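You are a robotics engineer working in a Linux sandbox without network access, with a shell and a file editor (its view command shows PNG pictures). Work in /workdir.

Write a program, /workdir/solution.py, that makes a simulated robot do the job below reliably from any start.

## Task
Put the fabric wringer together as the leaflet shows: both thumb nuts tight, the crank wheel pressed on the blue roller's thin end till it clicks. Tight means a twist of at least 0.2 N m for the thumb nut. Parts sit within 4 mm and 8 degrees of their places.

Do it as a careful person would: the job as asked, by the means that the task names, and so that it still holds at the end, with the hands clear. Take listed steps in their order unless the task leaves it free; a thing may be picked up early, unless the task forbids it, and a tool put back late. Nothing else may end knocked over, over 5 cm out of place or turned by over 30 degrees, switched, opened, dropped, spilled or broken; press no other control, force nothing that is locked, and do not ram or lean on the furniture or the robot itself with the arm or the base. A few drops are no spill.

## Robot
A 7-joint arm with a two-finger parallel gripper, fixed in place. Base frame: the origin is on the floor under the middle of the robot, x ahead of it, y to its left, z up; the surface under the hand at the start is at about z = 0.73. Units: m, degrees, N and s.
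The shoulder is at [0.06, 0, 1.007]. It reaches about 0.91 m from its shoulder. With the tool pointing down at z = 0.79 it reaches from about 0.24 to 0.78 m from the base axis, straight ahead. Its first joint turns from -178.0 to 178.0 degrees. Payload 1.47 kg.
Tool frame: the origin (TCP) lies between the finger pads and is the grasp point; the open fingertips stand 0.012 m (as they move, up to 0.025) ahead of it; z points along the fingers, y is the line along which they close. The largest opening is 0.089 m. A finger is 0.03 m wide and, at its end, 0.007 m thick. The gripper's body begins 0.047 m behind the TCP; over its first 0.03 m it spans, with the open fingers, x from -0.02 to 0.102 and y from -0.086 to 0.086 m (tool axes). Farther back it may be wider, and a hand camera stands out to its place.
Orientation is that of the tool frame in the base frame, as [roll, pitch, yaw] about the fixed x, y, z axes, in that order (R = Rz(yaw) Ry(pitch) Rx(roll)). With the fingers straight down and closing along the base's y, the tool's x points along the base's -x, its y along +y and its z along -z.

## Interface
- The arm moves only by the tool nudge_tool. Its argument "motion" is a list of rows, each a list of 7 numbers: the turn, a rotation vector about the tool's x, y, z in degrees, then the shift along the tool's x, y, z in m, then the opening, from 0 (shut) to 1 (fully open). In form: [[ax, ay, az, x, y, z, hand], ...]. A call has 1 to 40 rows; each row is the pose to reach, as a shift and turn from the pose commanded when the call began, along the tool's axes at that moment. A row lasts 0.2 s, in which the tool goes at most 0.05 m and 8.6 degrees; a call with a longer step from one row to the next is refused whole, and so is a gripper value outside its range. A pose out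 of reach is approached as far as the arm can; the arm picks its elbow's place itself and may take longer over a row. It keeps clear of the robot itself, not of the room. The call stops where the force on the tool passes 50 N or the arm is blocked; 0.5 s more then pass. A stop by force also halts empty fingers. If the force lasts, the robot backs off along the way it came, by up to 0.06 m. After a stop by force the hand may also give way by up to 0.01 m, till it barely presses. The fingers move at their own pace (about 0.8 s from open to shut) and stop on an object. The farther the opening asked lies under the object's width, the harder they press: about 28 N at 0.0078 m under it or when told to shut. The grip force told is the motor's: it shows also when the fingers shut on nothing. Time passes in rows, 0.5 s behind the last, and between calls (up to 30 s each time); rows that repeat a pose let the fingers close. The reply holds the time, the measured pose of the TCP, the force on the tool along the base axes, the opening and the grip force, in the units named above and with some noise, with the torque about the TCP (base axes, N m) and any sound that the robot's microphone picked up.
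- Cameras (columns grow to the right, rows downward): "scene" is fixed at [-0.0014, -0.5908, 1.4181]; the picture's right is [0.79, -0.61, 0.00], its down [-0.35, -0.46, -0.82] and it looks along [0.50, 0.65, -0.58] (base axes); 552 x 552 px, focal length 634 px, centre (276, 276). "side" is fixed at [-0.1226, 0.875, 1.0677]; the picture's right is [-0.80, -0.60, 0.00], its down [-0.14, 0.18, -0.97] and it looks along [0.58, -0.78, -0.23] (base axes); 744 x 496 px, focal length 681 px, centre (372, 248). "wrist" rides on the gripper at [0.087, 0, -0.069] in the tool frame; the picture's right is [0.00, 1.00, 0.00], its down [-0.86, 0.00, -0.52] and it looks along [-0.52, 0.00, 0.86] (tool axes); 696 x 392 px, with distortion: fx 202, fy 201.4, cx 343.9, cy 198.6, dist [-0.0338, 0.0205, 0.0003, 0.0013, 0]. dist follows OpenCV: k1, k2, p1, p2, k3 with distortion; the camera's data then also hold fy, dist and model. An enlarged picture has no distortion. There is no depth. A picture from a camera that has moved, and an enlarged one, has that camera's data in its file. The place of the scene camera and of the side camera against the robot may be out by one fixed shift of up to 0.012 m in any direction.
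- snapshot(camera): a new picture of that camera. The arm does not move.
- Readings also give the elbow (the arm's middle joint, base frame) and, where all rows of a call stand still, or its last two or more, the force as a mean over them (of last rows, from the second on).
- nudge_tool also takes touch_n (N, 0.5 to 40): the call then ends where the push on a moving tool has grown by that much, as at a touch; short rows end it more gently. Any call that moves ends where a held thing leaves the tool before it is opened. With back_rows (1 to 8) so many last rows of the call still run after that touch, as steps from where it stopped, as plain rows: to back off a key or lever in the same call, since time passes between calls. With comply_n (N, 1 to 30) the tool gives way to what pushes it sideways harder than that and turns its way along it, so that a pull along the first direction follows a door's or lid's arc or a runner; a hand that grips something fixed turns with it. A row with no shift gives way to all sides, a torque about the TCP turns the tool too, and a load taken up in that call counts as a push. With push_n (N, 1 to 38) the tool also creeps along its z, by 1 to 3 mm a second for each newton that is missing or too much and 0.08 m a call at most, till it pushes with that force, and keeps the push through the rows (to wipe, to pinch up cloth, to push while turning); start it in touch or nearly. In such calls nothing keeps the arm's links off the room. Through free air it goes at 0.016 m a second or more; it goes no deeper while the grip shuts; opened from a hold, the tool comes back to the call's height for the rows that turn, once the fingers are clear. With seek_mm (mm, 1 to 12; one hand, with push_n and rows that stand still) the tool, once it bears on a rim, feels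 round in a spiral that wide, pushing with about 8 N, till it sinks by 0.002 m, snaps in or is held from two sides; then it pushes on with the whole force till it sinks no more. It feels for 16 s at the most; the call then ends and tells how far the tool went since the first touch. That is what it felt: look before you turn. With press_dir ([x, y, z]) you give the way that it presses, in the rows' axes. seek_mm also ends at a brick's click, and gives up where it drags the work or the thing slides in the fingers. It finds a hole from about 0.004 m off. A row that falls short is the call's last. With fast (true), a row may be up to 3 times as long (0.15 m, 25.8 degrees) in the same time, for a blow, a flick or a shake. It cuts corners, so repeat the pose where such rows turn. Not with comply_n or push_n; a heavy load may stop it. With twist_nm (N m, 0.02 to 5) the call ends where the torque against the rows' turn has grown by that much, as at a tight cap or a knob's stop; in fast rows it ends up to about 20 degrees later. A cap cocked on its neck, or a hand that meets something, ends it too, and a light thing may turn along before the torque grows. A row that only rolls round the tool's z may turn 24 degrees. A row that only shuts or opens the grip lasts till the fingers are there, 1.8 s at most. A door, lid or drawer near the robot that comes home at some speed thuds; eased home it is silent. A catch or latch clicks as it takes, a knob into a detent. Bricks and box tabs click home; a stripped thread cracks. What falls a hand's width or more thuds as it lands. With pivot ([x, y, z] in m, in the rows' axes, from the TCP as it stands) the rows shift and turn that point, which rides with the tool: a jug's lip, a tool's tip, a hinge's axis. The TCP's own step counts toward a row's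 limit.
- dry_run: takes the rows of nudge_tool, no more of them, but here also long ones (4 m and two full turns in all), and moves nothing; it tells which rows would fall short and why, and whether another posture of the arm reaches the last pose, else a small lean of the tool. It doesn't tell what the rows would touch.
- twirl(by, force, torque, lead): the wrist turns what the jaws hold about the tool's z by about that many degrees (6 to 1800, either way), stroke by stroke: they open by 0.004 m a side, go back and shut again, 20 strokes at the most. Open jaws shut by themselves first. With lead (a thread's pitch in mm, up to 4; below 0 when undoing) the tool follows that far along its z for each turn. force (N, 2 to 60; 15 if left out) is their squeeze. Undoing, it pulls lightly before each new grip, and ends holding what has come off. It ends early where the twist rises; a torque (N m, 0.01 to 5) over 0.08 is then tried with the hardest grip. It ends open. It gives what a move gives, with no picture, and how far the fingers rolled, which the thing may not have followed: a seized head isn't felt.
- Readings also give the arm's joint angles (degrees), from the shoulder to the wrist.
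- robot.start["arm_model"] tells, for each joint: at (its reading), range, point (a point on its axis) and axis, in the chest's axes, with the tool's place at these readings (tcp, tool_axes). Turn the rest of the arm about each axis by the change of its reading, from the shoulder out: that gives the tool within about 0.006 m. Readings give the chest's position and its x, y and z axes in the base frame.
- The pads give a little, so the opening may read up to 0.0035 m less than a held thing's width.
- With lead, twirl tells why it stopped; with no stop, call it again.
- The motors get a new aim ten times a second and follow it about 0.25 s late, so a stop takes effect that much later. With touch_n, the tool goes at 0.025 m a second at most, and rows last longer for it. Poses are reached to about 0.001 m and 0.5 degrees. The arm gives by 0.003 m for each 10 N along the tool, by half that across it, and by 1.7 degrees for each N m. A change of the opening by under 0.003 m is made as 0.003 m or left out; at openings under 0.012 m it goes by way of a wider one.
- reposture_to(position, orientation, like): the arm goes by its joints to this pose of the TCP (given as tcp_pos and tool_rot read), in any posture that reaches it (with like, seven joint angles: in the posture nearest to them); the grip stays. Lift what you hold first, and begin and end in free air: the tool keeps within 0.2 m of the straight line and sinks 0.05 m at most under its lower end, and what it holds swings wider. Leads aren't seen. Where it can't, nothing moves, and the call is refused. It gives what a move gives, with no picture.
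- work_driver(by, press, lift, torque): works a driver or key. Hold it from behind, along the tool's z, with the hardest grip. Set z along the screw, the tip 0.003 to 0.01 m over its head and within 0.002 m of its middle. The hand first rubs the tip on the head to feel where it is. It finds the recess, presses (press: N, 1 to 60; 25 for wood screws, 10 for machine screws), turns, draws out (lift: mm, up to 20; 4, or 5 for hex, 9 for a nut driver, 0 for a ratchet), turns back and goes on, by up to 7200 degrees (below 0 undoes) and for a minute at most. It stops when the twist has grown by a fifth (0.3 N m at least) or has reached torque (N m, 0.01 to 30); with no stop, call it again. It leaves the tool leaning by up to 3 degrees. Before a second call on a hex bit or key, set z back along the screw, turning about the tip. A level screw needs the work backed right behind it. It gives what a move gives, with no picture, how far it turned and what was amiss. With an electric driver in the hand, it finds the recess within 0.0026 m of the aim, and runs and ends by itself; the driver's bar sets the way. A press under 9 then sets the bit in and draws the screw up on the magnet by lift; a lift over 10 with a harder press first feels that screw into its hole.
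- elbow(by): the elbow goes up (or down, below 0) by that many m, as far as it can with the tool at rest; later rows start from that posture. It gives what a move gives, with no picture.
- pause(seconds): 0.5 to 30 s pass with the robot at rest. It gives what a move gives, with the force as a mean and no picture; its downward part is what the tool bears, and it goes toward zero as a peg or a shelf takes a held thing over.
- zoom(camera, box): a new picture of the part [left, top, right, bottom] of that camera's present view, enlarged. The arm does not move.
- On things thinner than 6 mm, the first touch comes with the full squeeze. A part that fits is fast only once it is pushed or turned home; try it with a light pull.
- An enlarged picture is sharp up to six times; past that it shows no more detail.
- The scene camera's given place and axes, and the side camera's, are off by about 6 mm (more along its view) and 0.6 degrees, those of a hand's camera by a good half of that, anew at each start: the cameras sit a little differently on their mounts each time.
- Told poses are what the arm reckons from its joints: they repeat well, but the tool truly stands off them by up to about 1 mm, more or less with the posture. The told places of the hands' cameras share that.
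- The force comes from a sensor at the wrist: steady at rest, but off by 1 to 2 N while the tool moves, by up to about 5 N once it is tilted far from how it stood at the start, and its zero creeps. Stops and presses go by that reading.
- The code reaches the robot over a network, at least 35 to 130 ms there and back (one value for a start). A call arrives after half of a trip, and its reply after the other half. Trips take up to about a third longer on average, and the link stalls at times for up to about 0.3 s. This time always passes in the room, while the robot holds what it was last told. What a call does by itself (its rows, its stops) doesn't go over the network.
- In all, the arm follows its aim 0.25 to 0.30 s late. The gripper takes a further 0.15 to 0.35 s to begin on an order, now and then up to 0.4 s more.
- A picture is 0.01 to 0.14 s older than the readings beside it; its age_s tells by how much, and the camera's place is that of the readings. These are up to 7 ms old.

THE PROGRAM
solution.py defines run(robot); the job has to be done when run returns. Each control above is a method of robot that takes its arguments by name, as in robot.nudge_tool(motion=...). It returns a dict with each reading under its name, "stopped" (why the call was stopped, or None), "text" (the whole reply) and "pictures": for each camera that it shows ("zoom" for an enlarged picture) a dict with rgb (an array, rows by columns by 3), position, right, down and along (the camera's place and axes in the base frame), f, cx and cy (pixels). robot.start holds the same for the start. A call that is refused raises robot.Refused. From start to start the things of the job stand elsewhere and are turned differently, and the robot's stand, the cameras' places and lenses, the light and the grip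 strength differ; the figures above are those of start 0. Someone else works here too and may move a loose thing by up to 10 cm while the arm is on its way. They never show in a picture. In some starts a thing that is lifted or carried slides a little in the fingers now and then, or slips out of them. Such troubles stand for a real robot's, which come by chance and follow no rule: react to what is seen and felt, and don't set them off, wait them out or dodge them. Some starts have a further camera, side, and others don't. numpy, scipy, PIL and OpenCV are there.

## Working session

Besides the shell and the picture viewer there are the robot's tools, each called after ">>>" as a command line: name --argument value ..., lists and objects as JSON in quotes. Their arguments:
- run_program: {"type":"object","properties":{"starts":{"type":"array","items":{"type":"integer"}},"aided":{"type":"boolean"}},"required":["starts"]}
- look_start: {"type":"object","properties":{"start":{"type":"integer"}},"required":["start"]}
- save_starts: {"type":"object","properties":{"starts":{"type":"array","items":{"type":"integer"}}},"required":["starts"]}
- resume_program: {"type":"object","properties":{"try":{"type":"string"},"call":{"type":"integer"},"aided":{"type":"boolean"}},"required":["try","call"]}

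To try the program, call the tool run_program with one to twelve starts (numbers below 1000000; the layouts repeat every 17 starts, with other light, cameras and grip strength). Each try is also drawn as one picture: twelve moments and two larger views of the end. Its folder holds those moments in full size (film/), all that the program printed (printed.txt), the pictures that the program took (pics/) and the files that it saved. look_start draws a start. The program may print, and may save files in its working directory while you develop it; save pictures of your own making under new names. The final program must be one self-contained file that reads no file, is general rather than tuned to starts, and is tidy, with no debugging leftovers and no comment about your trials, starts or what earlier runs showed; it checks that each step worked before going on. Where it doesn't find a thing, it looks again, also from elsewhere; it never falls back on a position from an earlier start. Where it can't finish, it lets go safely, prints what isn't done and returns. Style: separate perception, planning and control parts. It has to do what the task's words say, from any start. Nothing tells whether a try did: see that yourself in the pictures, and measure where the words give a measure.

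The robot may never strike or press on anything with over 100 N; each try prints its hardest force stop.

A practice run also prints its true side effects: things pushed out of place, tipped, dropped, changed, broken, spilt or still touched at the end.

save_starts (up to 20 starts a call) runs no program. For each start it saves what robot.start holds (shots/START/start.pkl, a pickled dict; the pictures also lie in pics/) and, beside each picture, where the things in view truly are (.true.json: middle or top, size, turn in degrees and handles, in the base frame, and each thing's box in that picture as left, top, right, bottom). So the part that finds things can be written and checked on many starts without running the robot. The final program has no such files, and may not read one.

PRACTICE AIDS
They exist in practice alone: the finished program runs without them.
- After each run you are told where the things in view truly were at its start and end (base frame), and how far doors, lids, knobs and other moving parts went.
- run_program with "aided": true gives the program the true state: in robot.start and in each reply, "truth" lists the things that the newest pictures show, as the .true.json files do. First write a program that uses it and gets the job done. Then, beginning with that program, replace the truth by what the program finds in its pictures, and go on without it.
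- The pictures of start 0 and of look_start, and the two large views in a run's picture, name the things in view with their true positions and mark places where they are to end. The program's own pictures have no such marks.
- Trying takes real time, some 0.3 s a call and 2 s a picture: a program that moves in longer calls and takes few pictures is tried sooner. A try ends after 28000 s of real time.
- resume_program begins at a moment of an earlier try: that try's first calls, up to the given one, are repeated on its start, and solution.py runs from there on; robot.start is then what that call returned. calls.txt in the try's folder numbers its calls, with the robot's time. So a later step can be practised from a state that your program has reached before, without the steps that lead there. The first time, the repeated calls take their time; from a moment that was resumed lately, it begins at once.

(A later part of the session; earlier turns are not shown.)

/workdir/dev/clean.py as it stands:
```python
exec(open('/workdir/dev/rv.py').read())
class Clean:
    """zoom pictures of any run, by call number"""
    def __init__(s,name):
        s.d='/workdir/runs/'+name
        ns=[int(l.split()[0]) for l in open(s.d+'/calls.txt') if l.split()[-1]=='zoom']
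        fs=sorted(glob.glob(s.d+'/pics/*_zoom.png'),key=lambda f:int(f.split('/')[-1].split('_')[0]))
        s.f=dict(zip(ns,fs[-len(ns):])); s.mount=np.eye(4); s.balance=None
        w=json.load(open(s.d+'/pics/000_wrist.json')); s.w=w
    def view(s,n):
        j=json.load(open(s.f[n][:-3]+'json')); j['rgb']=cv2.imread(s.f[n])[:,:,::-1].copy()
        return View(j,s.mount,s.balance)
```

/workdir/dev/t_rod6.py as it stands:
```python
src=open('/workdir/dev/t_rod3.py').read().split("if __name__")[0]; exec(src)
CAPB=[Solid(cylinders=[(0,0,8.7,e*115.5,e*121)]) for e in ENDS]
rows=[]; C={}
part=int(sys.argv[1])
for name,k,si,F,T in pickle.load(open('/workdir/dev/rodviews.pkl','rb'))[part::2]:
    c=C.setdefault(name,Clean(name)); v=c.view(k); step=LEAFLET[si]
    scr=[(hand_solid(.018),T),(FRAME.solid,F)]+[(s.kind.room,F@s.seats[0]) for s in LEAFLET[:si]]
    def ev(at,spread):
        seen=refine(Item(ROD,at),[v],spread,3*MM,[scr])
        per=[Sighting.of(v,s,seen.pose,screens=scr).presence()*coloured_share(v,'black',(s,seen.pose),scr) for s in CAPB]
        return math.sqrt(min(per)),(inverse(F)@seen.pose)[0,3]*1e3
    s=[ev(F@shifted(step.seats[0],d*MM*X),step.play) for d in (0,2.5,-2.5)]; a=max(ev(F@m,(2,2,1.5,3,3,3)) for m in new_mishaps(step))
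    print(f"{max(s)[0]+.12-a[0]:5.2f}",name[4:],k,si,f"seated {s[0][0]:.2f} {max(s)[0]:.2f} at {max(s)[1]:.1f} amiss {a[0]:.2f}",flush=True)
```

```bash
cd /workdir && cat src/60_scout*
```

```text
# ======================================================================================
# The job
# ======================================================================================

TABLE_HEIGHT = 0.73


class Scout:
    """Takes the hand camera to where things can be seen, and keeps the bench up to date."""

    # Where to look for parts: how far behind the frame, and how far to its left.
    STATIONS = [(-0.06, -0.27), (-0.08, 0), (-0.06, 0.27), (0.05, 0.15), (0.05, -0.15),
                (-0.22, -0.15), (-0.22, 0.15), (-0.05, 0.5), (-0.05, -0.5)]

    def __init__(self, hand, camera):
        self.hand, self.arm, self.camera = hand, hand.arm, camera
        self.planner, self.bench = hand.planner, hand.planner.bench
        self.shoulder = self.planner.kinematics.shoulder
        self.doubted = []

    def look(self, points):
        return self.camera.look(self.arm.tool, points)

    def look_around(self, centre, radius):
        return self.look(centre + radius * np.array([X, Y, -X, -Y]) @ self.arm.tool[:3, :3].T)

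    def look_at_load(self, points=()):
        """A view of the load and the points, the tool's pose, and what may hide the load."""
        tool = self.arm.tool
        view = self.look([*apply(tool, self.hand.load.surroundings(0.012)), *points])
        return view, tool, [self.hand.body(), *self.bench.wringer()]

    def on_bench(self, azimuth, radius):
        """The point of the mat's plane at that azimuth and distance from the shoulder."""
        return self.shoulder * (1, 1, 0) + radius * turn(Z, azimuth) @ X + self.bench.height * Z

    def stand(self, point, yaw, distance, aside=15, lean=0):
        tool = viewpoint(self.camera, point, yaw, distance, aside, lean)
        self.hand.travel(self.hand.free_pose(tool))

    def screens(self, without=None):
        """All that may hide a part from the hand camera."""
        return [*self.hand.bodies(), *self.bench.wringer(), (ARROW_PATCHES, self.bench.frame),
                *(item.body for item in self.bench.loose if item is not without)]

    # The frame

    def frame_near(self, centre, span):
        """The frame's pose, if it shows around a point from where the hand stands."""
        centre = centre * (1, 1, 0) + self.bench.height * Z
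        view = self.look_around(centre + 0.05 * Z, span / 2)
        found = sifted(find(view, [FRAME], centre, span + 0.1, self.hand.bodies()))
        return found[0].pose if found else None

    def find_frame(self):
        """Looks over the table from high up till it has seen the frame."""
        first = heading(self.arm.tool[:3, 3] - self.shoulder)
        for azimuth in np.clip(first + np.array([0, 45, -45, 90, -90]), -130, 130):
            centre = self.on_bench(azimuth, 0.45)
            self.hand.swing(viewpoint(self.camera, centre, azimuth, 0.46, 20, 15))
            view = self.look_around(centre, 1.0)
            green, table = view.colours["green"], view.colours["table"]
            for spot in colour_spots(view, FRAME, green, table, centre, 1.4)[:2]:
                self.stand(spot, heading(spot - self.shoulder), 0.37, 20, 15)
                frame = self.frame_near(spot, 0.4)
                if frame is not None:
                    return frame
        raise Setback("the frame is nowhere to be seen")

    def calibrate(self, frame):
        """Looks at the frame from three sides, to learn the camera's mount and the frame's pose."""
        looks = []
        for yaw in crosswise(frame) + np.array([75, 0, -75]):
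            self.stand(frame[:3, 3], yaw, 0.34, 12)
            view = self.look(Item(FRAME, frame).surroundings(0.02))
            looks.append((view, self.hand.body()))
        frame = self.camera.calibrate(looks, frame)
        if frame is None:
            raise Setback("the frame doesn't show as expected")
        frame = max(frame, frame @ HALF_TURN, key=lambda at: sum(
            coloured_share(view, "red", (ARROW_PATCHES, at), [hand]) for view, hand in looks))
        self.bench.place_frame(frame, frame[2, 3])

    def feel_floor(self):
        """Sets the fingertips down in the frame's middle; returns how high over its base."""
        frame, height = self.bench.frame, BASE_PLATE[5] * MM + fingertip(0.02)
        touch = pose(apply(frame, height * Z), downward(crosswise(frame)))
        self.arm.opening = 0.02
        self.hand.travel(shifted(touch, 0.18 * Z))
        if not (self.arm.feel(shifted(touch, 0.02 * Z), 5)
                or self.arm.feel(shifted(touch, -0.02 * Z), 3, 0.003)):
            raise Setback("the frame isn't where it was seen")
        return self.arm.tool[2, 3] - touch[2, 3]

    def touch_base(self):
        """Feels for the frame's base plate, which tells the height that the pictures leave open."""
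        error = self.feel_floor()
        self.hand.move(shifted(self.arm.aim, 0.18 * Z))
        self.camera.lower(-error)
        self.bench.place_frame(self.bench.frame, self.bench.height + error)

    def fit_frame(self, view, guess, spread, reach, added=()):
        """The frame fitted to a view; added are (kind, seat) pairs taken to be fitted too."""
        fitted = [*self.bench.fitted, *added]
        capped = any(kind is BAR for kind, _ in fitted)
        seen = Item(CAPPED_FRAME if capped else FRAME, self.bench.on_mat(guess))
        for reach in (reach, 2 * MM):
            parts = [(kind.room, seen.pose @ at) for kind, at in fitted if kind is not BAR]
            seen = refine(seen, [view], spread, reach, [[*self.hand.bodies(), *parts]])
        seen.merit += 0.08 * capped
        return seen

    def track_frame(self, view, added=()):
        """Measures the frame's pose anew.  Returns False if it fails to show where it ought to."""
        frame, spread = self.bench.frame, (4, 4, 1, 0, 0, 0.05)
        seen = self.fit_frame(view, frame, spread, 4 * MM, added)
        if seen.share < 0.08:
            return True
        for offset in (Y, -Y, X, -X) if seen.merit < 0.7 else ():
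            other = self.fit_frame(view, frame @ pose(2 * MM * offset), spread, 2 * MM, added)
            if other.merit > seen.merit + 0.05:
                seen = other
        if seen.merit > 0.44:
            self.bench.frame = seen.pose
        return seen.merit > 0.44

    def refind_frame(self):
        """Looks for a frame that may have been moved, from one side after another."""
        frame = self.bench.frame
        near = frames_under_bar if self.bench.capped else frames_near
        for yaw in crosswise(frame) + np.array([0, 35, -35]):
            self.stand(frame[:3, 3], yaw, 0.40, 15, 10)
            view = self.look_around(frame[:3, 3], 0.24)
            seen = max((self.fit_frame(view, guess, (7, 7, 1, 0, 0, 3), 7 * MM)
                        for guess in [frame, *near(view, frame)]), key=lambda i: i.merit)
            if seen.merit > 0.5:
                self.bench.frame = seen.pose
                return
        raise Setback("the frame is nowhere to be seen")

    # The loose parts

    def record(self, found):
        """Adds what has been found to the known parts, with little trust where there was doubt."""
        found = sifted(found)
        for item in found:
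            doubts = sum(np.hypot(*(item.middle - other.middle)[:2]) < 0.02
                         for other in self.doubted if other.kind is item.kind)
            if doubts:
                item.merit = 0.4 + (item.merit - 0.4) * 0.2 / doubts
        self.bench.take_in(found)

    def note(self, view, kinds, centre, span):
        """Records the parts that a view shows on the table, the large ones first."""
        for group in ([k for k in kinds if k in LONG_KINDS], [k for k in kinds if k is WHEEL],
                      [k for k in kinds if k in SMALL_KINDS and k is not WHEEL]):
            known = [*self.hand.bodies(), *self.bench.wringer(),
                     *(i.body for i in self.bench.loose
                       if i.merit > 0.55 and i.kind.solid.radius > 0.035 and i.kind not in group)]
            self.record(find(view, group, centre, span, known))

    def survey(self, kinds, least=0, first=None):
        """Looks down from one station after another till enough parts of these kinds are known."""
        frame, outward = self.bench.frame[:3, 3], self.bench.outward
        stations = list(frame + np.array(self.STATIONS) @ (outward, np.cross(Z, outward)))
        sought = [kind for kind in LONG_KINDS if kind in kinds]
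        sought += [kind for kind in SMALL_KINDS if self.bench.wanted(kind)]
        for item in self.bench.loose:
            item.stale = item.kind in sought
        for count, centre in enumerate(stations if first is None else [first, *stations]):
            if count >= least and not any(self.bench.lacks(kind) for kind in kinds):
                return
            yaw = heading(outward + unit((centre - self.shoulder) * (1, 1, 0)) / 2)
            tool = self.planner.within_reach(viewpoint(self.camera, centre, yaw, 0.42, 15, 15),
                                             self.hand.cloud())
            if tool is not None:
                self.hand.travel(tool)
                self.note(self.look_around(centre, 0.22), sought, centre, 0.8)

    def search_wringer(self, kind):
        """Looks from both sides for a part that has fallen into the wringer or onto it."""
        frame, span = self.bench.frame, 0.3 if kind in SMALL_KINDS else 0.45
        for side in ENDS:
            point = apply(frame, side * 0.04 * Y)
            self.stand(point, crosswise(frame), 0.32, 5)
            view = self.look(Item(FRAME, frame).surroundings(span / 2 - 0.13))
            centres = [frame[:3, 3] * (1, 1, 0) + level * Z for level in self.bench.levels()]
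            self.record([item for centre in centres
                         for item in find(view, [kind], centre, span, self.screens(), props=PROPS)
                         if self.bench.bears(item)])

    def search(self, kind):
        """Looks for a part where the hand is, then all over the table, then in the wringer."""
        self.survey([kind], first=self.bench.on_mat(self.arm.tool)[:3, 3])
        if self.bench.lacks(kind):
            self.search_wringer(kind)

    def doubt(self, item):
        """Forgets a part; whatever is seen in its place again will be trusted less."""
        self.bench.loose.remove(item)
        self.doubted.append(item)

    def share_seen(self, item, tool):
        """How much of an item the wringer leaves to be seen from a pose of the tool."""
        return Sighting.of(self.camera.at(tool), *item.body, screens=self.bench.wringer()).share

    def ranked(self, options):
        """The tool poses of (cost, pose) pairs that the arm reaches, the best first."""
        costs, tools = zip(*options)
        costs = self.planner.efforts(tools, 0.02) / 4 + costs
        return [tools[index] for index in np.argsort(costs) if np.isfinite(costs[index])]

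    def beside(self, item, outlook):
        """Tool poses near an outlook that give a second view of an item, the best first."""
        cloud, options = self.hand.cloud(), []
        for offset, cost in ((0.075 * Y, 0), (-0.075 * Y, 0), (-0.08 * X, 0.3)):
            tool = shifted(outlook, outlook[:3, :3] @ offset * (1, 1, 0))
            tool = self.planner.cleared(tool, cloud)
            cost += 2 * gap_between(tool, self.arm.tool)[0] + 4 * (tool - outlook)[2, 3]
            options.append((cost - 3 * self.share_seen(item, tool), tool))
        return self.ranked(options)

    def confirm(self, item, outlook):
        """Measures a loose part from an outlook and from beside it; forgets it if it's gone."""
        views, screens = [], []
        for tool in [*self.beside(item, outlook)[:1], outlook]:
            self.hand.travel(tool)
            views.append(self.look(item.surroundings(0.025)))
            screens.append(self.screens(item))
        props = PROPS if self.bench.in_frame(item) else ()
        seen = locate(item, views, screens, self.bench.level_under(item), props)
        if seen is None or seen.kind is not item.kind:
            self.doubt(item)
            self.bench.take_in([seen] if seen else [])
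            raise Setback("it isn't where it was seen")
        if item.kind.mark and seen.pose[:3, 2] @ item.pose[:3, 2] < 0:
            seen.pose = seen.pose @ END_FOR_END  # these views can't tell its ends apart
        item.pose, item.merit = seen.nearest_likeness(item.pose), max(seen.merit, 0.9)
        item.seen_closely = True
        if item.kind is BAR:
            self.bench.overturned = BAR if shows_underside(item, views, screens) else None
        for other in self.bench.loose:
            if other is not item:
                self.touch_up(other, views[-1])

    def touch_up(self, item, view):
        """Corrects the pose of a loose part that happens to show well in a view."""
        if view.shows(view.project(item.surroundings(0))).all():
            again = refine(item, [view], (2, 2, 0.5, 0, 0, 4), 3 * MM, [self.screens(item)])
            if again.merit > 0.6 and again.share > 0.7:
                item.pose = again.pose

    def vantages(self, item):
        """Tool poses from which much of a part in or by the wringer shows, the best first."""
        cloud, here, options = self.hand.cloud(), heading(self.arm.tool[:3, 0]), []
        middle = self.bench.frame[:3, 3] * (1, 1, 0) + item.middle * Z
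        if item.kind in LONG_KINDS:
            yaws = heading(item.anchor()[:3, 1]) + np.array([0, -25, 25, 180, 155, 205])
            stands = itertools.product(yaws, (0,), (26, 10, -3))
        else:
            stands = itertools.product(here + np.array([0, 90, -90, 180]), (0, 0.7), (15,))
        for yaw, inward, aside in stands:
            point = item.middle + inward * (middle - item.middle)
            tool = self.planner.cleared(viewpoint(self.camera, point, yaw, 0.22, aside), cloud)
            cost = abs(wrap(yaw - here)) / 300 + inward / 10 - aside / 200
            options.append((cost - 2 * self.share_seen(item, tool), tool))
        return self.ranked(options)

    def inspect(self, item):
        """Measures a loose part from where it shows well."""
        self.confirm(item, [*self.vantages(item), self.arm.aim][0])
        if item.kind.mark and self.lies_reversed(item):
            item.pose = item.pose @ END_FOR_END

    def lies_reversed(self, item):
        """Whether close looks at both ends of a roller show its mark at the other one."""
        mark, lead = item.kind.mark, 0
        for tool in self.vantages(item)[:3]:
            self.hand.travel(tool)
            for sign, where in zip(ENDS, (item.pose, item.pose @ END_FOR_END)):
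                view = self.look(apply(where, 4 * mark.corners - 3 * mark.middle))
                lead += sign * Sighting.of(view, mark, where, screens=self.screens(item)).presence()
            if abs(lead) > 0.35:
                break
        return lead < -0.2

    def sight_fitted(self, step):
        """How surely the part of a step shows in its seat, and where else it seems to be caught."""
        kind, seat, looks = step.kind, step.seats[0], []
        for tool in self.vantages(Item(kind, self.bench.frame @ seat))[:3]:
            self.hand.travel(tool)
            view = self.look(Item(kind, self.bench.frame @ seat).surroundings(0.04))
            self.track_frame(view, [(kind, seat)])
            frame, screens = self.bench.frame, [*self.hand.bodies(), *self.bench.wringer()]
            seated = recognise(Item(kind, frame @ seat), view, screens, step.play)
            amiss = max((recognise(Item(kind, frame @ at), view, screens, (2, 2, 1.5, 3, 3, 3))
                         for at in step.mishaps()), key=lambda item: item.merit)
            looks.append((seated, amiss))
            lead = sum(seated.merit + 0.12 - amiss.merit for seated, amiss in looks)
            if seated.merit > 0.6 and lead > 0:
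                break
        seated, amiss = (max(items, key=lambda item: item.merit) for items in zip(*looks))
        return seated.merit, amiss if lead < 0 and amiss.merit > 0.55 else None
```

```bash
cd /workdir && cat src/20_parts* && cat dev/t_rod3.py && cat dev/x_11.py | tail -40
```

```text
# ======================================================================================
# The parts and the hand, drawn in millimetres
# ======================================================================================

ENDS = (1, -1)
UPRIGHT, LYING, HALF_TURN, END_FOR_END = np.eye(4), spin(Y, 90), spin(Z, 180), spin(X, 180)
FULL_OPENING = 0.0888
MAT = 9 * MM  # how thick the mat is on which the parts are laid out
BASE_PLATE = (-121, 121, -58, 58, 0, 13)
ARROWS = [pair for e in ENDS for pair in itertools.combinations(
    [(39.7, e * 36.5, 14.3), (39.7, e * 55.4, 14.3), (90, e * 46, 14.3)], 2)]
ARROW_PATCHES = Solid(plain_boxes=[(x, x + 17, e * 46 - half, e * 46 + half, 13, 14.3)
                                   for e in ENDS for x, half in ((39, 10), (56, 7), (73, 4))])
LEDGES = np.array([13.3, 17.3, 64.5, 134]) * MM  # the base, the pan's floor, the cheeks' steps
KNUCKLE = np.array([(14.5, 20), (20, 34), (25.5, 49.5), (16.5, 55), (8.5, 58.5)])  # from its pivot


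def frame_solid(*boxes):
    """Origin under the base's middle, x along the rollers toward the red arrows."""
    boxes = list(boxes)
    for e, s in itertools.product(ENDS, ENDS):
        cheek = (e * 98.2, e * 111.5)
        boxes += [(*cheek, s * 8.3, s * 26.6, 14, 134), (*cheek, s * 26.6, s * 56.8, 14, 64.5),
                  (*cheek, s * 26.6, s * 38.4, 64.5, 75.6),
                  (*cheek, s * 52.4, s * 56.8, 64.5, 75.5),
                  (e * 30.3, e * 81.2, s * 29.3, s * 32.1, 14, 18.6)]
    for e in ENDS:
        boxes += [(e * 94.1, e * 115.6, -15.8, 15.8, 14, 27.3),
                  (e * 81.2, e * 84, -32.1, 32.1, 14, 18.6)]
    studs = [(e * 105, e * 17.5, 3, 134, 158.8) for e in ENDS]
    return Solid(boxes, studs, ARROWS, plain_boxes=[BASE_PLATE])


def slider_solid(*peg):
    """A bearing or a pressure block: a core that runs in a cheek's slot, between two flanges."""
    flanges = [(e * 7.85, e * 10.35, -14.8, 14.8, 0, 18) for e in ENDS]
    return Solid([*flanges, (-7.85, 7.85, -7.1, 7.1, 0, 18)], peg)


def roller_solid(*thin_end):
    collars = [(0, 0, 11, e * 86.1, e * 90.6) for e in ENDS]
    return Solid(cylinders=[(0, 0, 18, -74.7, 74.7), (0, 0, 7, -118.5, 118.5), *collars, *thin_end])


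def finger_swing(opening):
    """The angle (radians) at which the links stand out that carry the fingers."""
    return math.asin((0.035465 - (FULL_OPENING - opening) / 2) / 0.055)


def fingertip(opening):
    """How far the fingertips stand ahead of the TCP."""
    return 0.055 * math.cos(finger_swing(opening)) - 0.030


def skew(width, opening):
    """By how many degrees a bar of some width is askew when it holds the fingers that far open."""
    angles = np.radians(np.arange(25))
    return np.interp(opening, width / np.cos(angles) + 30 * MM * np.tan(angles), np.degrees(angles))


@functools.lru_cache
def hand_solid(opening):
    """The room that the gripper and its camera take up, in the tool frame."""
    half, tip = opening / 2 / MM, fingertip(opening) / MM
    knuckle = KNUCKLE @ turn(Z, math.degrees(finger_swing(opening)))[:2, :2] + (35, -89.5)
    boxes = [(-25, 25, -51, 51, -70, -47), (-37.5, 37.5, -52, 52, -154, -70),
             (-55, -31, -17, 17, -121, -84), (72, 98, -22, 22, -103, -69),
             (98, 107, -22, 22, -97, -80), (35, 84, -22, 22, -128, -98)]
    for e in ENDS:
        boxes += [(-15, 15, e * half, e * (half + 7), tip - 39, tip),
                  (-11, 11, e * (half + 7), e * (half + 12), tip - 39, tip - 8),
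                  (-18, 18, e * (half + 5), e * (half + 18), tip - 54, tip - 39),
                  (-18, 18, e * 30, e * (half + 33), -99, tip - 54)]
        boxes += [(-6, 6, e * 30, e * max(a[0], b[0]), a[1], b[1])
                  for a, b in zip(knuckle, knuckle[1:])]
    return Solid(plain_boxes=boxes)


@functools.lru_cache
def hand_skin(opening):
    """Points on the hand, and round the room that the wrist may take up behind it."""
    fine, coarse = (hand_solid(opening).skin(step * MM) for step in (2.5, 6))
    wrist = Solid(plain_cylinders=[(0, 0, 55, -150, -205), (0, 0, 100, -205, -295)]).skin(14 * MM)
    return np.vstack([fine[fine[:, 2] > fingertip(opening) - 0.02], coarse, wrist])


class Kind:
    """A sort of part.

    across: its width between the fingers.  rests: the ways in which it may lie on a table, the
    usual one first.  likenesses: the turns after which it is as good as before.  patch: for a
    long part, the length, width and height of its coloured top.  mark: what tells its ends apart.
    cradle: what it is laid out on.  room: the space to keep clear of, if more than the solid.
    """

    def __init__(self, name, solid, colour, across, rests, likenesses=(), patch=None, mark=None,
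                 cradle=None, room=None):
        self.name, self.solid, self.colour, self.across = name, solid, colour, across * MM
        self.mark, self.cradle, self.room = mark, cradle, room or solid
        hull = np.vstack(self.room.hulls)
        self.rests = [shifted(rest, -Z * apply(rest, hull)[:, 2].min()) for rest in rests]
        self.round = not len(solid.low)
        self.reversible = bool(likenesses)
        self.likenesses = [like @ spin(Z, roll) for like in (UPRIGHT, *likenesses)
                           for roll in range(0, 360, 10 if self.round else 360)]
        self.patch = None if patch is None else np.array(patch) * MM
        self.skin = self.room.skin(6 * MM)


def cradle_solid(half_length, height):
    chocks = [(e * (half_length - 18), e * half_length, -22, 22, 0, height) for e in ENDS]
    return Solid(plain_boxes=[(-half_length, half_length, -26, 26, 0, 6), *chocks])


STAND = Solid(plain_boxes=[(0, 10, -380, 380, 40, 320)])  # the leaflet, before it is leant back
BEHIND = 115 * MM  # how far behind the last of the long parts the leaflet stands
FRAME = Kind("frame", frame_solid(), "green", 14, [UPRIGHT], patch=(242, 116, 14),
             mark=Solid(lines=ARROWS, plain_boxes=[BASE_PLATE]))
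BAR_SEAT = pose(134 * MM * Z)
CAPPED_FRAME = Kind("frame", frame_solid((-121, 121, -28, 28, 134, 146)), "green", 14, [UPRIGHT])
PAN_RIM = [pair for e in ENDS for pair in (((-75, e * 27.5, 16), (75, e * 27.5, 16)),
                                           ((e * 79, -23, 16), (e * 79, 23, 16)))]
PAN_WALLS = [box for e in ENDS for box in ((-79.5, 79.5, e * 25.7, e * 27.7, 0, 16),
                                           (e * 77.5, e * 79.5, -27.7, 27.7, 0, 16))]
PAN = Kind("drip pan", Solid(lines=PAN_RIM, plain_boxes=[(-79.5, 79.5, -27.7, 27.7, 0, 16)]),
           "steel", 56, [UPRIGHT], [HALF_TURN], patch=(159, 55, 16),
           room=Solid(plain_boxes=[(-79.5, 79.5, -27.7, 27.7, 0, 3), *PAN_WALLS]))
BAR = Kind("top bar", Solid([(-121, 121, -28, 28, 0, 12)],
                            rings=[(e * 105, e * 17.5, 3.8, 12) for e in ENDS]),
           "wood", 56, [UPRIGHT], [HALF_TURN], patch=(242, 56, 12))
BAR_DIAGONALS = [Solid(plain_cylinders=[(e * 105, e * y, 3.3, 11.9, 12) for e in ENDS])
                 for y in (17.5, -17.5)]  # where its holes show: right side up, and overturned
BLUE_ROLLER = Kind("blue roller", roller_solid((0, 0, 5, 118.5, 137.5)), "blue", 35.6, [LYING],
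                   patch=(150, 36, 25), mark=Solid(cylinders=[(0, 0, 5, 122, 137.5)]),
                   cradle=cradle_solid(112, 34))
WHITE_ROLLER = Kind("white roller", roller_solid(), "white", 35.6, [LYING], [END_FOR_END],
                    patch=(150, 36, 25), cradle=cradle_solid(112, 34))
ROD_ENDS = [(0, 0, r, e * a, e * b) for e in ENDS
            for r, a, b in ((6, 95, 115.5), (8.7, 115.5, 121))]
ROD = Kind("guide rod", Solid(cylinders=ROD_ENDS, plain_cylinders=[(0, 0, 6, -115.5, 115.5)]),
           "steel", 11.6, [LYING], [END_FOR_END], patch=(242, 12, 18), cradle=cradle_solid(86, 26))
BEARING = Kind("bearing", slider_solid(), "brass", 21, [UPRIGHT, LYING, spin(X, 90)], [HALF_TURN])
BLOCK = Kind("pressure block", slider_solid((0, 0, 3.85, 18, 26)), "black", 21,
             [UPRIGHT, LYING, spin(X, 90), spin(X, 145), spin(Y, 130)], [HALF_TURN])
PEG_OVER = shifted(END_FOR_END, 18 * MM * Z)  # a block in the same place, its peg the other way
SPRING = Kind("spring", Solid(cylinders=[(0, 0, 6.65, 1.2, 18.8)],
                              rings=[(0, 0, 4.6, z) for z in (1.2, 18.8)], ribbed=True),
              "red", 13.6, [UPRIGHT, LYING], [shifted(END_FOR_END, 20 * MM * Z)],
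              room=Solid(plain_cylinders=[(0, 0, 6.8, 0, 20)]))
NUT_HEAD, NUT_COLLAR = (0, 0, 13.7, 4.8, 14.9), (0, 0, 7, 0, 4.8)
NUT = Kind("thumb nut", Solid(cylinders=[NUT_HEAD, NUT_COLLAR],
                              rings=[(0, 0, 3.2, z) for z in (0, 14.9)]), "brass", 28,
           [spin(Y, tilt) for tilt in (0, 35, 60, 90, 180)])
COLLAR = Solid(cylinders=[NUT_COLLAR], plain_cylinders=[NUT_HEAD])
COLLAR_OVER = shifted(END_FOR_END, 19.7 * MM * Z)  # a nut's head in the same place, turned over
WHEEL = Kind("crank wheel", Solid(cylinders=[(0, 0, 27.3, 19.2, 30.8), (0, 0, 13.75, 0, 19.2)]),
             "red", 55.6, [spin(Y, tilt) for tilt in (0, 55)],
             room=Solid(plain_cylinders=[(0, 0, 27.8, 19.2, 56), (0, 0, 13.75, 0, 19.2)]))
LONG_KINDS = [PAN, BAR, BLUE_ROLLER, WHITE_ROLLER, ROD]
SMALL_KINDS = [WHEEL, BEARING, NUT, BLOCK, SPRING]
PROPS = [kind.room for kind in (FRAME, *LONG_KINDS)]  # what a fallen part may come to lie on
exec(open('/workdir/dev/clean.py').read())
import os
ENDSOL=[Solid(cylinders=[c for c in ROD_ENDS if c[3]*e>0],plain_cylinders=[(0,0,6,-115.5,115.5)]) for e in ENDS]
def rec(item,v,scr,spread):
    seen=refine(item,[v],spread,3*MM,[scr]); col=coloured_share(v,'steel',seen.body,scr)
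    ss=[Sighting.of(v,s,seen.pose,screens=scr) for s in ENDSOL]
    per=[s.support() if len(s.points)>=12 else None for s in ss]
    m=min([p for p in per if p is not None],default=seen.merit)
    return math.sqrt(seen.merit*col),math.sqrt(m*col),[len(s.points) for s in ss],col
def new_mishaps(step):
    seat=step.seats[0]; out=step.mishaps()[:-2]
    return out+[pose(seat[:3,3]+(e*s*MM,0,5.1*MM),turn(Y,2.8*e)@seat[:3,:3]) for e in ENDS for s in (5,8,11)]
def judge(tag,v,F,scr,step):
    s=rec(Item(ROD,F@step.seats[0]),v,scr,step.play)
    old=max(rec(Item(ROD,F@m),v,scr,(2,2,1.5,3,3,3))[0] for m in step.mishaps())
    new=max(rec(Item(ROD,F@m),v,scr,(2,2,1.5,3,3,3))[1] for m in new_mishaps(step))
    print(f'{tag} old {s[0]:.2f}/{old:.2f}  new {s[1]:.2f}/{new:.2f} pts {s[2]} col {s[3]:.2f}',flush=True)
if __name__=='__main__':
  c=Clean('079_start196'); v=c.view(518); F0=pose((.421,.355,.739),turn(Z,-44))
  fitted=[(s.kind,s.seats[0]) for s in LEAFLET[:12]]; seen=Item(CAPPED_FRAME,F0)
  for reach in (6*MM,3*MM,2*MM): seen=refine(seen,[v],(5,5,3,.5,.5,1),reach,[[(k.room,seen.pose@at) for k,at in fitted if k is not BAR]])
  F=seen.pose; judge('BAD 196',v,F,[(FRAME.solid,F)]+[(k.room,F@at) for k,at in fitted],LEAFLET[12])
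  for d in sorted(glob.glob('/workdir/runs/0[4-7]*/views.pkl')):
    name=d.split('/')[-2]
    try: R=Run(name)
    except Exception as e: continue
    if len(R.files)<len(R.V): continue
    for i,z in enumerate(R.V):
        if z['by']=='sight_fitted' or (z['by']=='g' and False):
            n=len(z['fitted'])
            if n in(12,13) and z['load'] is None:
                F=R.V[i+1]['frame'] if i+1<len(R.V) else z['frame']
                scr=[R.hand(i),(FRAME.solid,F)]+[(NAMED[k].room,F@p) for k,p in z['fitted']]
                tr=[t['centre'][2] for t in z['truth'] or [] if t['name']=='guide rod' and t['centre'][2]>.78]
                judge(f'{name} {i} {n} {tr}',R.view(i),F,scr,LEAFLET[n])
_fit2=Assembly.fit
def _f(s,st):
    if LEAFLET.index(st) in(1,2,3): _fit2(s,st)
Assembly.fit=_f
_lr=Scout.lies_reversed; _D.forced=False
def _l(s,i):
    r=_lr(s,i)
    if not _D.forced: _D.forced=True; return not r
    return r
Scout.lies_reversed=_l
```

```bash
cd /workdir/dev && cat ed.py && grep -n "def presence" -A12 ../src/30_view.py && grep -n "def support" -A12 ../src/30_view.py && cat build.sh && ls x_*.py && cat x_13.py
```

```text
import glob
def sub(prefix,old,new,count=1):
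    f=glob.glob(f'/workdir/src/{prefix}*')[0]; s=open(f).read()
    assert s.count(old)>=1,(f,old[:70]); assert count==0 or s.count(old)==count,(f,'count',s.count(old),old[:70])
    open(f,'w').write(s.replace(old,new))
def redo(prefix,start,end,new):
    """replace from the line starting with start up to (not including) end"""
    f=glob.glob(f'/workdir/src/{prefix}*')[0]; s=open(f).read()
    assert s.count(start)==1,(f,s.count(start),start); i=s.index(start); j=len(s) if end is None else s.index(end,i+1)
    open(f,'w').write(s[:i]+new+s[j:])
226:    def presence(self):
227-        """The share of its outline that the picture shows plainly; a half if it is hidden."""
228-        if self.outline.sum() < 12:
229-            return 0.5
230-        return float((self.found(1.2 * MM)[0][self.outline] ** 2).mean())
231-
232-
233-def fit(sightings, reach):
234-    """Moves the unknown poses till the solids' edges lie on the pictures' edges."""
235-    unknowns = list({id(link): link for s in sightings for link in s.chain
236-                     if isinstance(link, Unknown)}.values())
237-    finest = (2.0 if sightings[0].solid.ribbed else 0.6) * MM
238-    for stage, span in enumerate(np.geomspace(reach, min(reach, finest), 6)):
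217:    def support(self):
218-        """The share of its edges that the picture shows, among those of the worst direction."""
219-        if len(self.points) < 12:
220-            return 0.0
221-        found, normals = self.found((1.2 if self.solid.ribbed else 0.6) * MM)
222-        directions = np.linalg.eigh(normals.T @ normals)[1]
223-        weights = (normals @ directions).T ** 4 * (1 + self.outline)
224-        return float((weights @ found / (weights.sum(axis=1) + 1)).min())
225-
226-    def presence(self):
227-        """The share of its outline that the picture shows plainly; a half if it is hidden."""
228-        if self.outline.sum() < 12:
229-            return 0.5
cd /workdir; if [ "$1" = clean ]; then cat src/*.py > solution.py; else cat src/*.py dev/debug.py $1 > solution.py; fi; python -m py_compile solution.py && rm -rf __pycache__
x_1.py
x_10.py
x_11.py
x_12.py
x_13.py
x_2.py
x_3.py
x_4.py
x_5.py
x_6.py
x_7.py
x_8.py
x_9.py
x_base.py
x_nut.py
x_push.py
x_s114.py
x_s117.py
x_s120.py
# bar, then: nut 1 goes on upside down (deceived) and has to come off; nut 2 is unscrewed once tight
_way=way_up; _D.deceive=False; _D.stage=0
def way_up(n,v,s):
    r=_way(n,v,s)
    return r@COLLAR_OVER if _D.deceive else r
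_rev=Hold.review
def _r(s,*a): return (s.load,False) if _D.deceive else _rev(s,*a)
Hold.review=_r
_loc=locate
def locate(item,*a,**k):
    r=_loc(item,*a,**k)
    if _D.deceive and r is not None and r.kind is NUT and abs(r.pose[2,2])<=.7 and r.pose[:3,2]@item.pose[:3,2]<0: r.pose=r.pose@COLLAR_OVER
    return r
_uns=Assembly.unscrew
def _u(s,load,deg):
    _D.deceive=False; L('UNSCREW',deg,s.arm.width)
    for o in getattr(_D,'other',[]): o.kind=NUT
    _uns(s,load,deg); L('UNSCREWED',s.hand.load,s.arm.width)
Assembly.unscrew=_u
_tw=Arm.twirl
def _t(s,*a):
    r=_tw(s,*a); L('   text',s.width,[l for l in s.text.splitlines() if 'roll' in l or 'stop' in l]); return r
Arm.twirl=_t
_ti=Assembly.tighten
def _tt(s,seat):
    load=s.hand.load; _ti(s,seat)
    if _D.stage==2:
        _D.stage=3; s.unscrew(load,2200); raise Setback('forced')
Assembly.tighten=_tt
_fit3=Assembly.fit
def _f(s,st):
    n=LEAFLET.index(st)
    if n not in (9,10,11): return
    if n==10 and _D.stage==0:
        _D.stage=1; _D.deceive=True
        nuts=[i for i in s.bench.loose if i.kind is NUT]; item=max(nuts,key=lambda i:i.middle@s.bench.outward)
        s.scout.inspect(item); L('FLIPPING'); s.attempt=5
        for _ in range(3):
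            if item.pose[2,2]>.95: break
            if s.take(item,s.planner.plan_shifting): s.set_down(s.plan.goal)
            else: L('NO WAY'); break
            item=s.bench.loose[-1]
        s.attempt=1; s.origin=None
        _D.other=[i for i in s.bench.loose if i.kind is NUT and i is not item]
        for o in _D.other: o.kind=_DUMMY
    if n==11 and _D.stage==1: _D.stage=2
    _fit3(s,st)
_DUMMY=copy.copy(NUT)
Assembly.fit=_f
Assembly.TRIES=4
```

```bash
cd /workdir/dev && (OMP_NUM_THREADS=1 python t_rod6.py 0 > r6a.txt & OMP_NUM_THREADS=1 python t_rod6.py 1 > r6b.txt; wait); cat r6a.txt r6b.txt | sort -n | awk 'NR<=14 || NR%6==0'
```

```text
-0.16 start196 518 12 seated 0.51 0.51 at 0.9 amiss 0.79
 0.08 start191 455 12 seated 0.38 0.52 at -1.6 amiss 0.56
 0.08 start191 486 13 seated 0.36 0.36 at 0.6 amiss 0.39
 0.09 start177 603 13 seated 0.43 0.43 at -0.4 amiss 0.45
 0.10 start165 456 13 seated 0.45 0.45 at 0.4 amiss 0.46
 0.11 start154 561 13 seated 0.35 0.37 at 2.1 amiss 0.38
 0.12 start169 505 12 seated 0.37 0.46 at -1.9 amiss 0.46
 0.14 start164 491 13 seated 0.39 0.39 at -0.1 amiss 0.37
 0.15 start153 540 13 seated 0.42 0.44 at 2.2 amiss 0.41
 0.15 start187 477 12 seated 0.40 0.53 at -2.4 amiss 0.50
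 0.17 start193 491 13 seated 0.31 0.39 at -1.8 amiss 0.34
 0.20 start190 547 12 seated 0.56 0.60 at -1.3 amiss 0.52
 0.22 start163 522 12 seated 0.31 0.47 at 2.9 amiss 0.37
 0.27 start167 591 13 seated 0.58 0.58 at -0.2 amiss 0.44
 0.30 start193 463 12 seated 0.75 0.75 at 0.4 amiss 0.58
 0.33 start192 495 12 seated 0.72 0.72 at -0.0 amiss 0.51
 0.35 start196 547 13 seated 0.66 0.79 at 1.2 amiss 0.56
 0.37 start155 464 12 seated 0.66 0.66 at 0.0 amiss 0.40
 0.38 start159 424 12 seated 0.77 0.77 at 0.1 amiss 0.50
 0.39 start185 489 12 seated 0.72 0.72 at -0.0 amiss 0.45
 0.42 start174 506 13 seated 0.77 0.77 at -0.7 amiss 0.47
 0.43 start155 467 12 seated 0.74 0.74 at -0.0 amiss 0.44
 0.45 start182 451 13 seated 0.77 0.77 at 0.2 amiss 0.44
```

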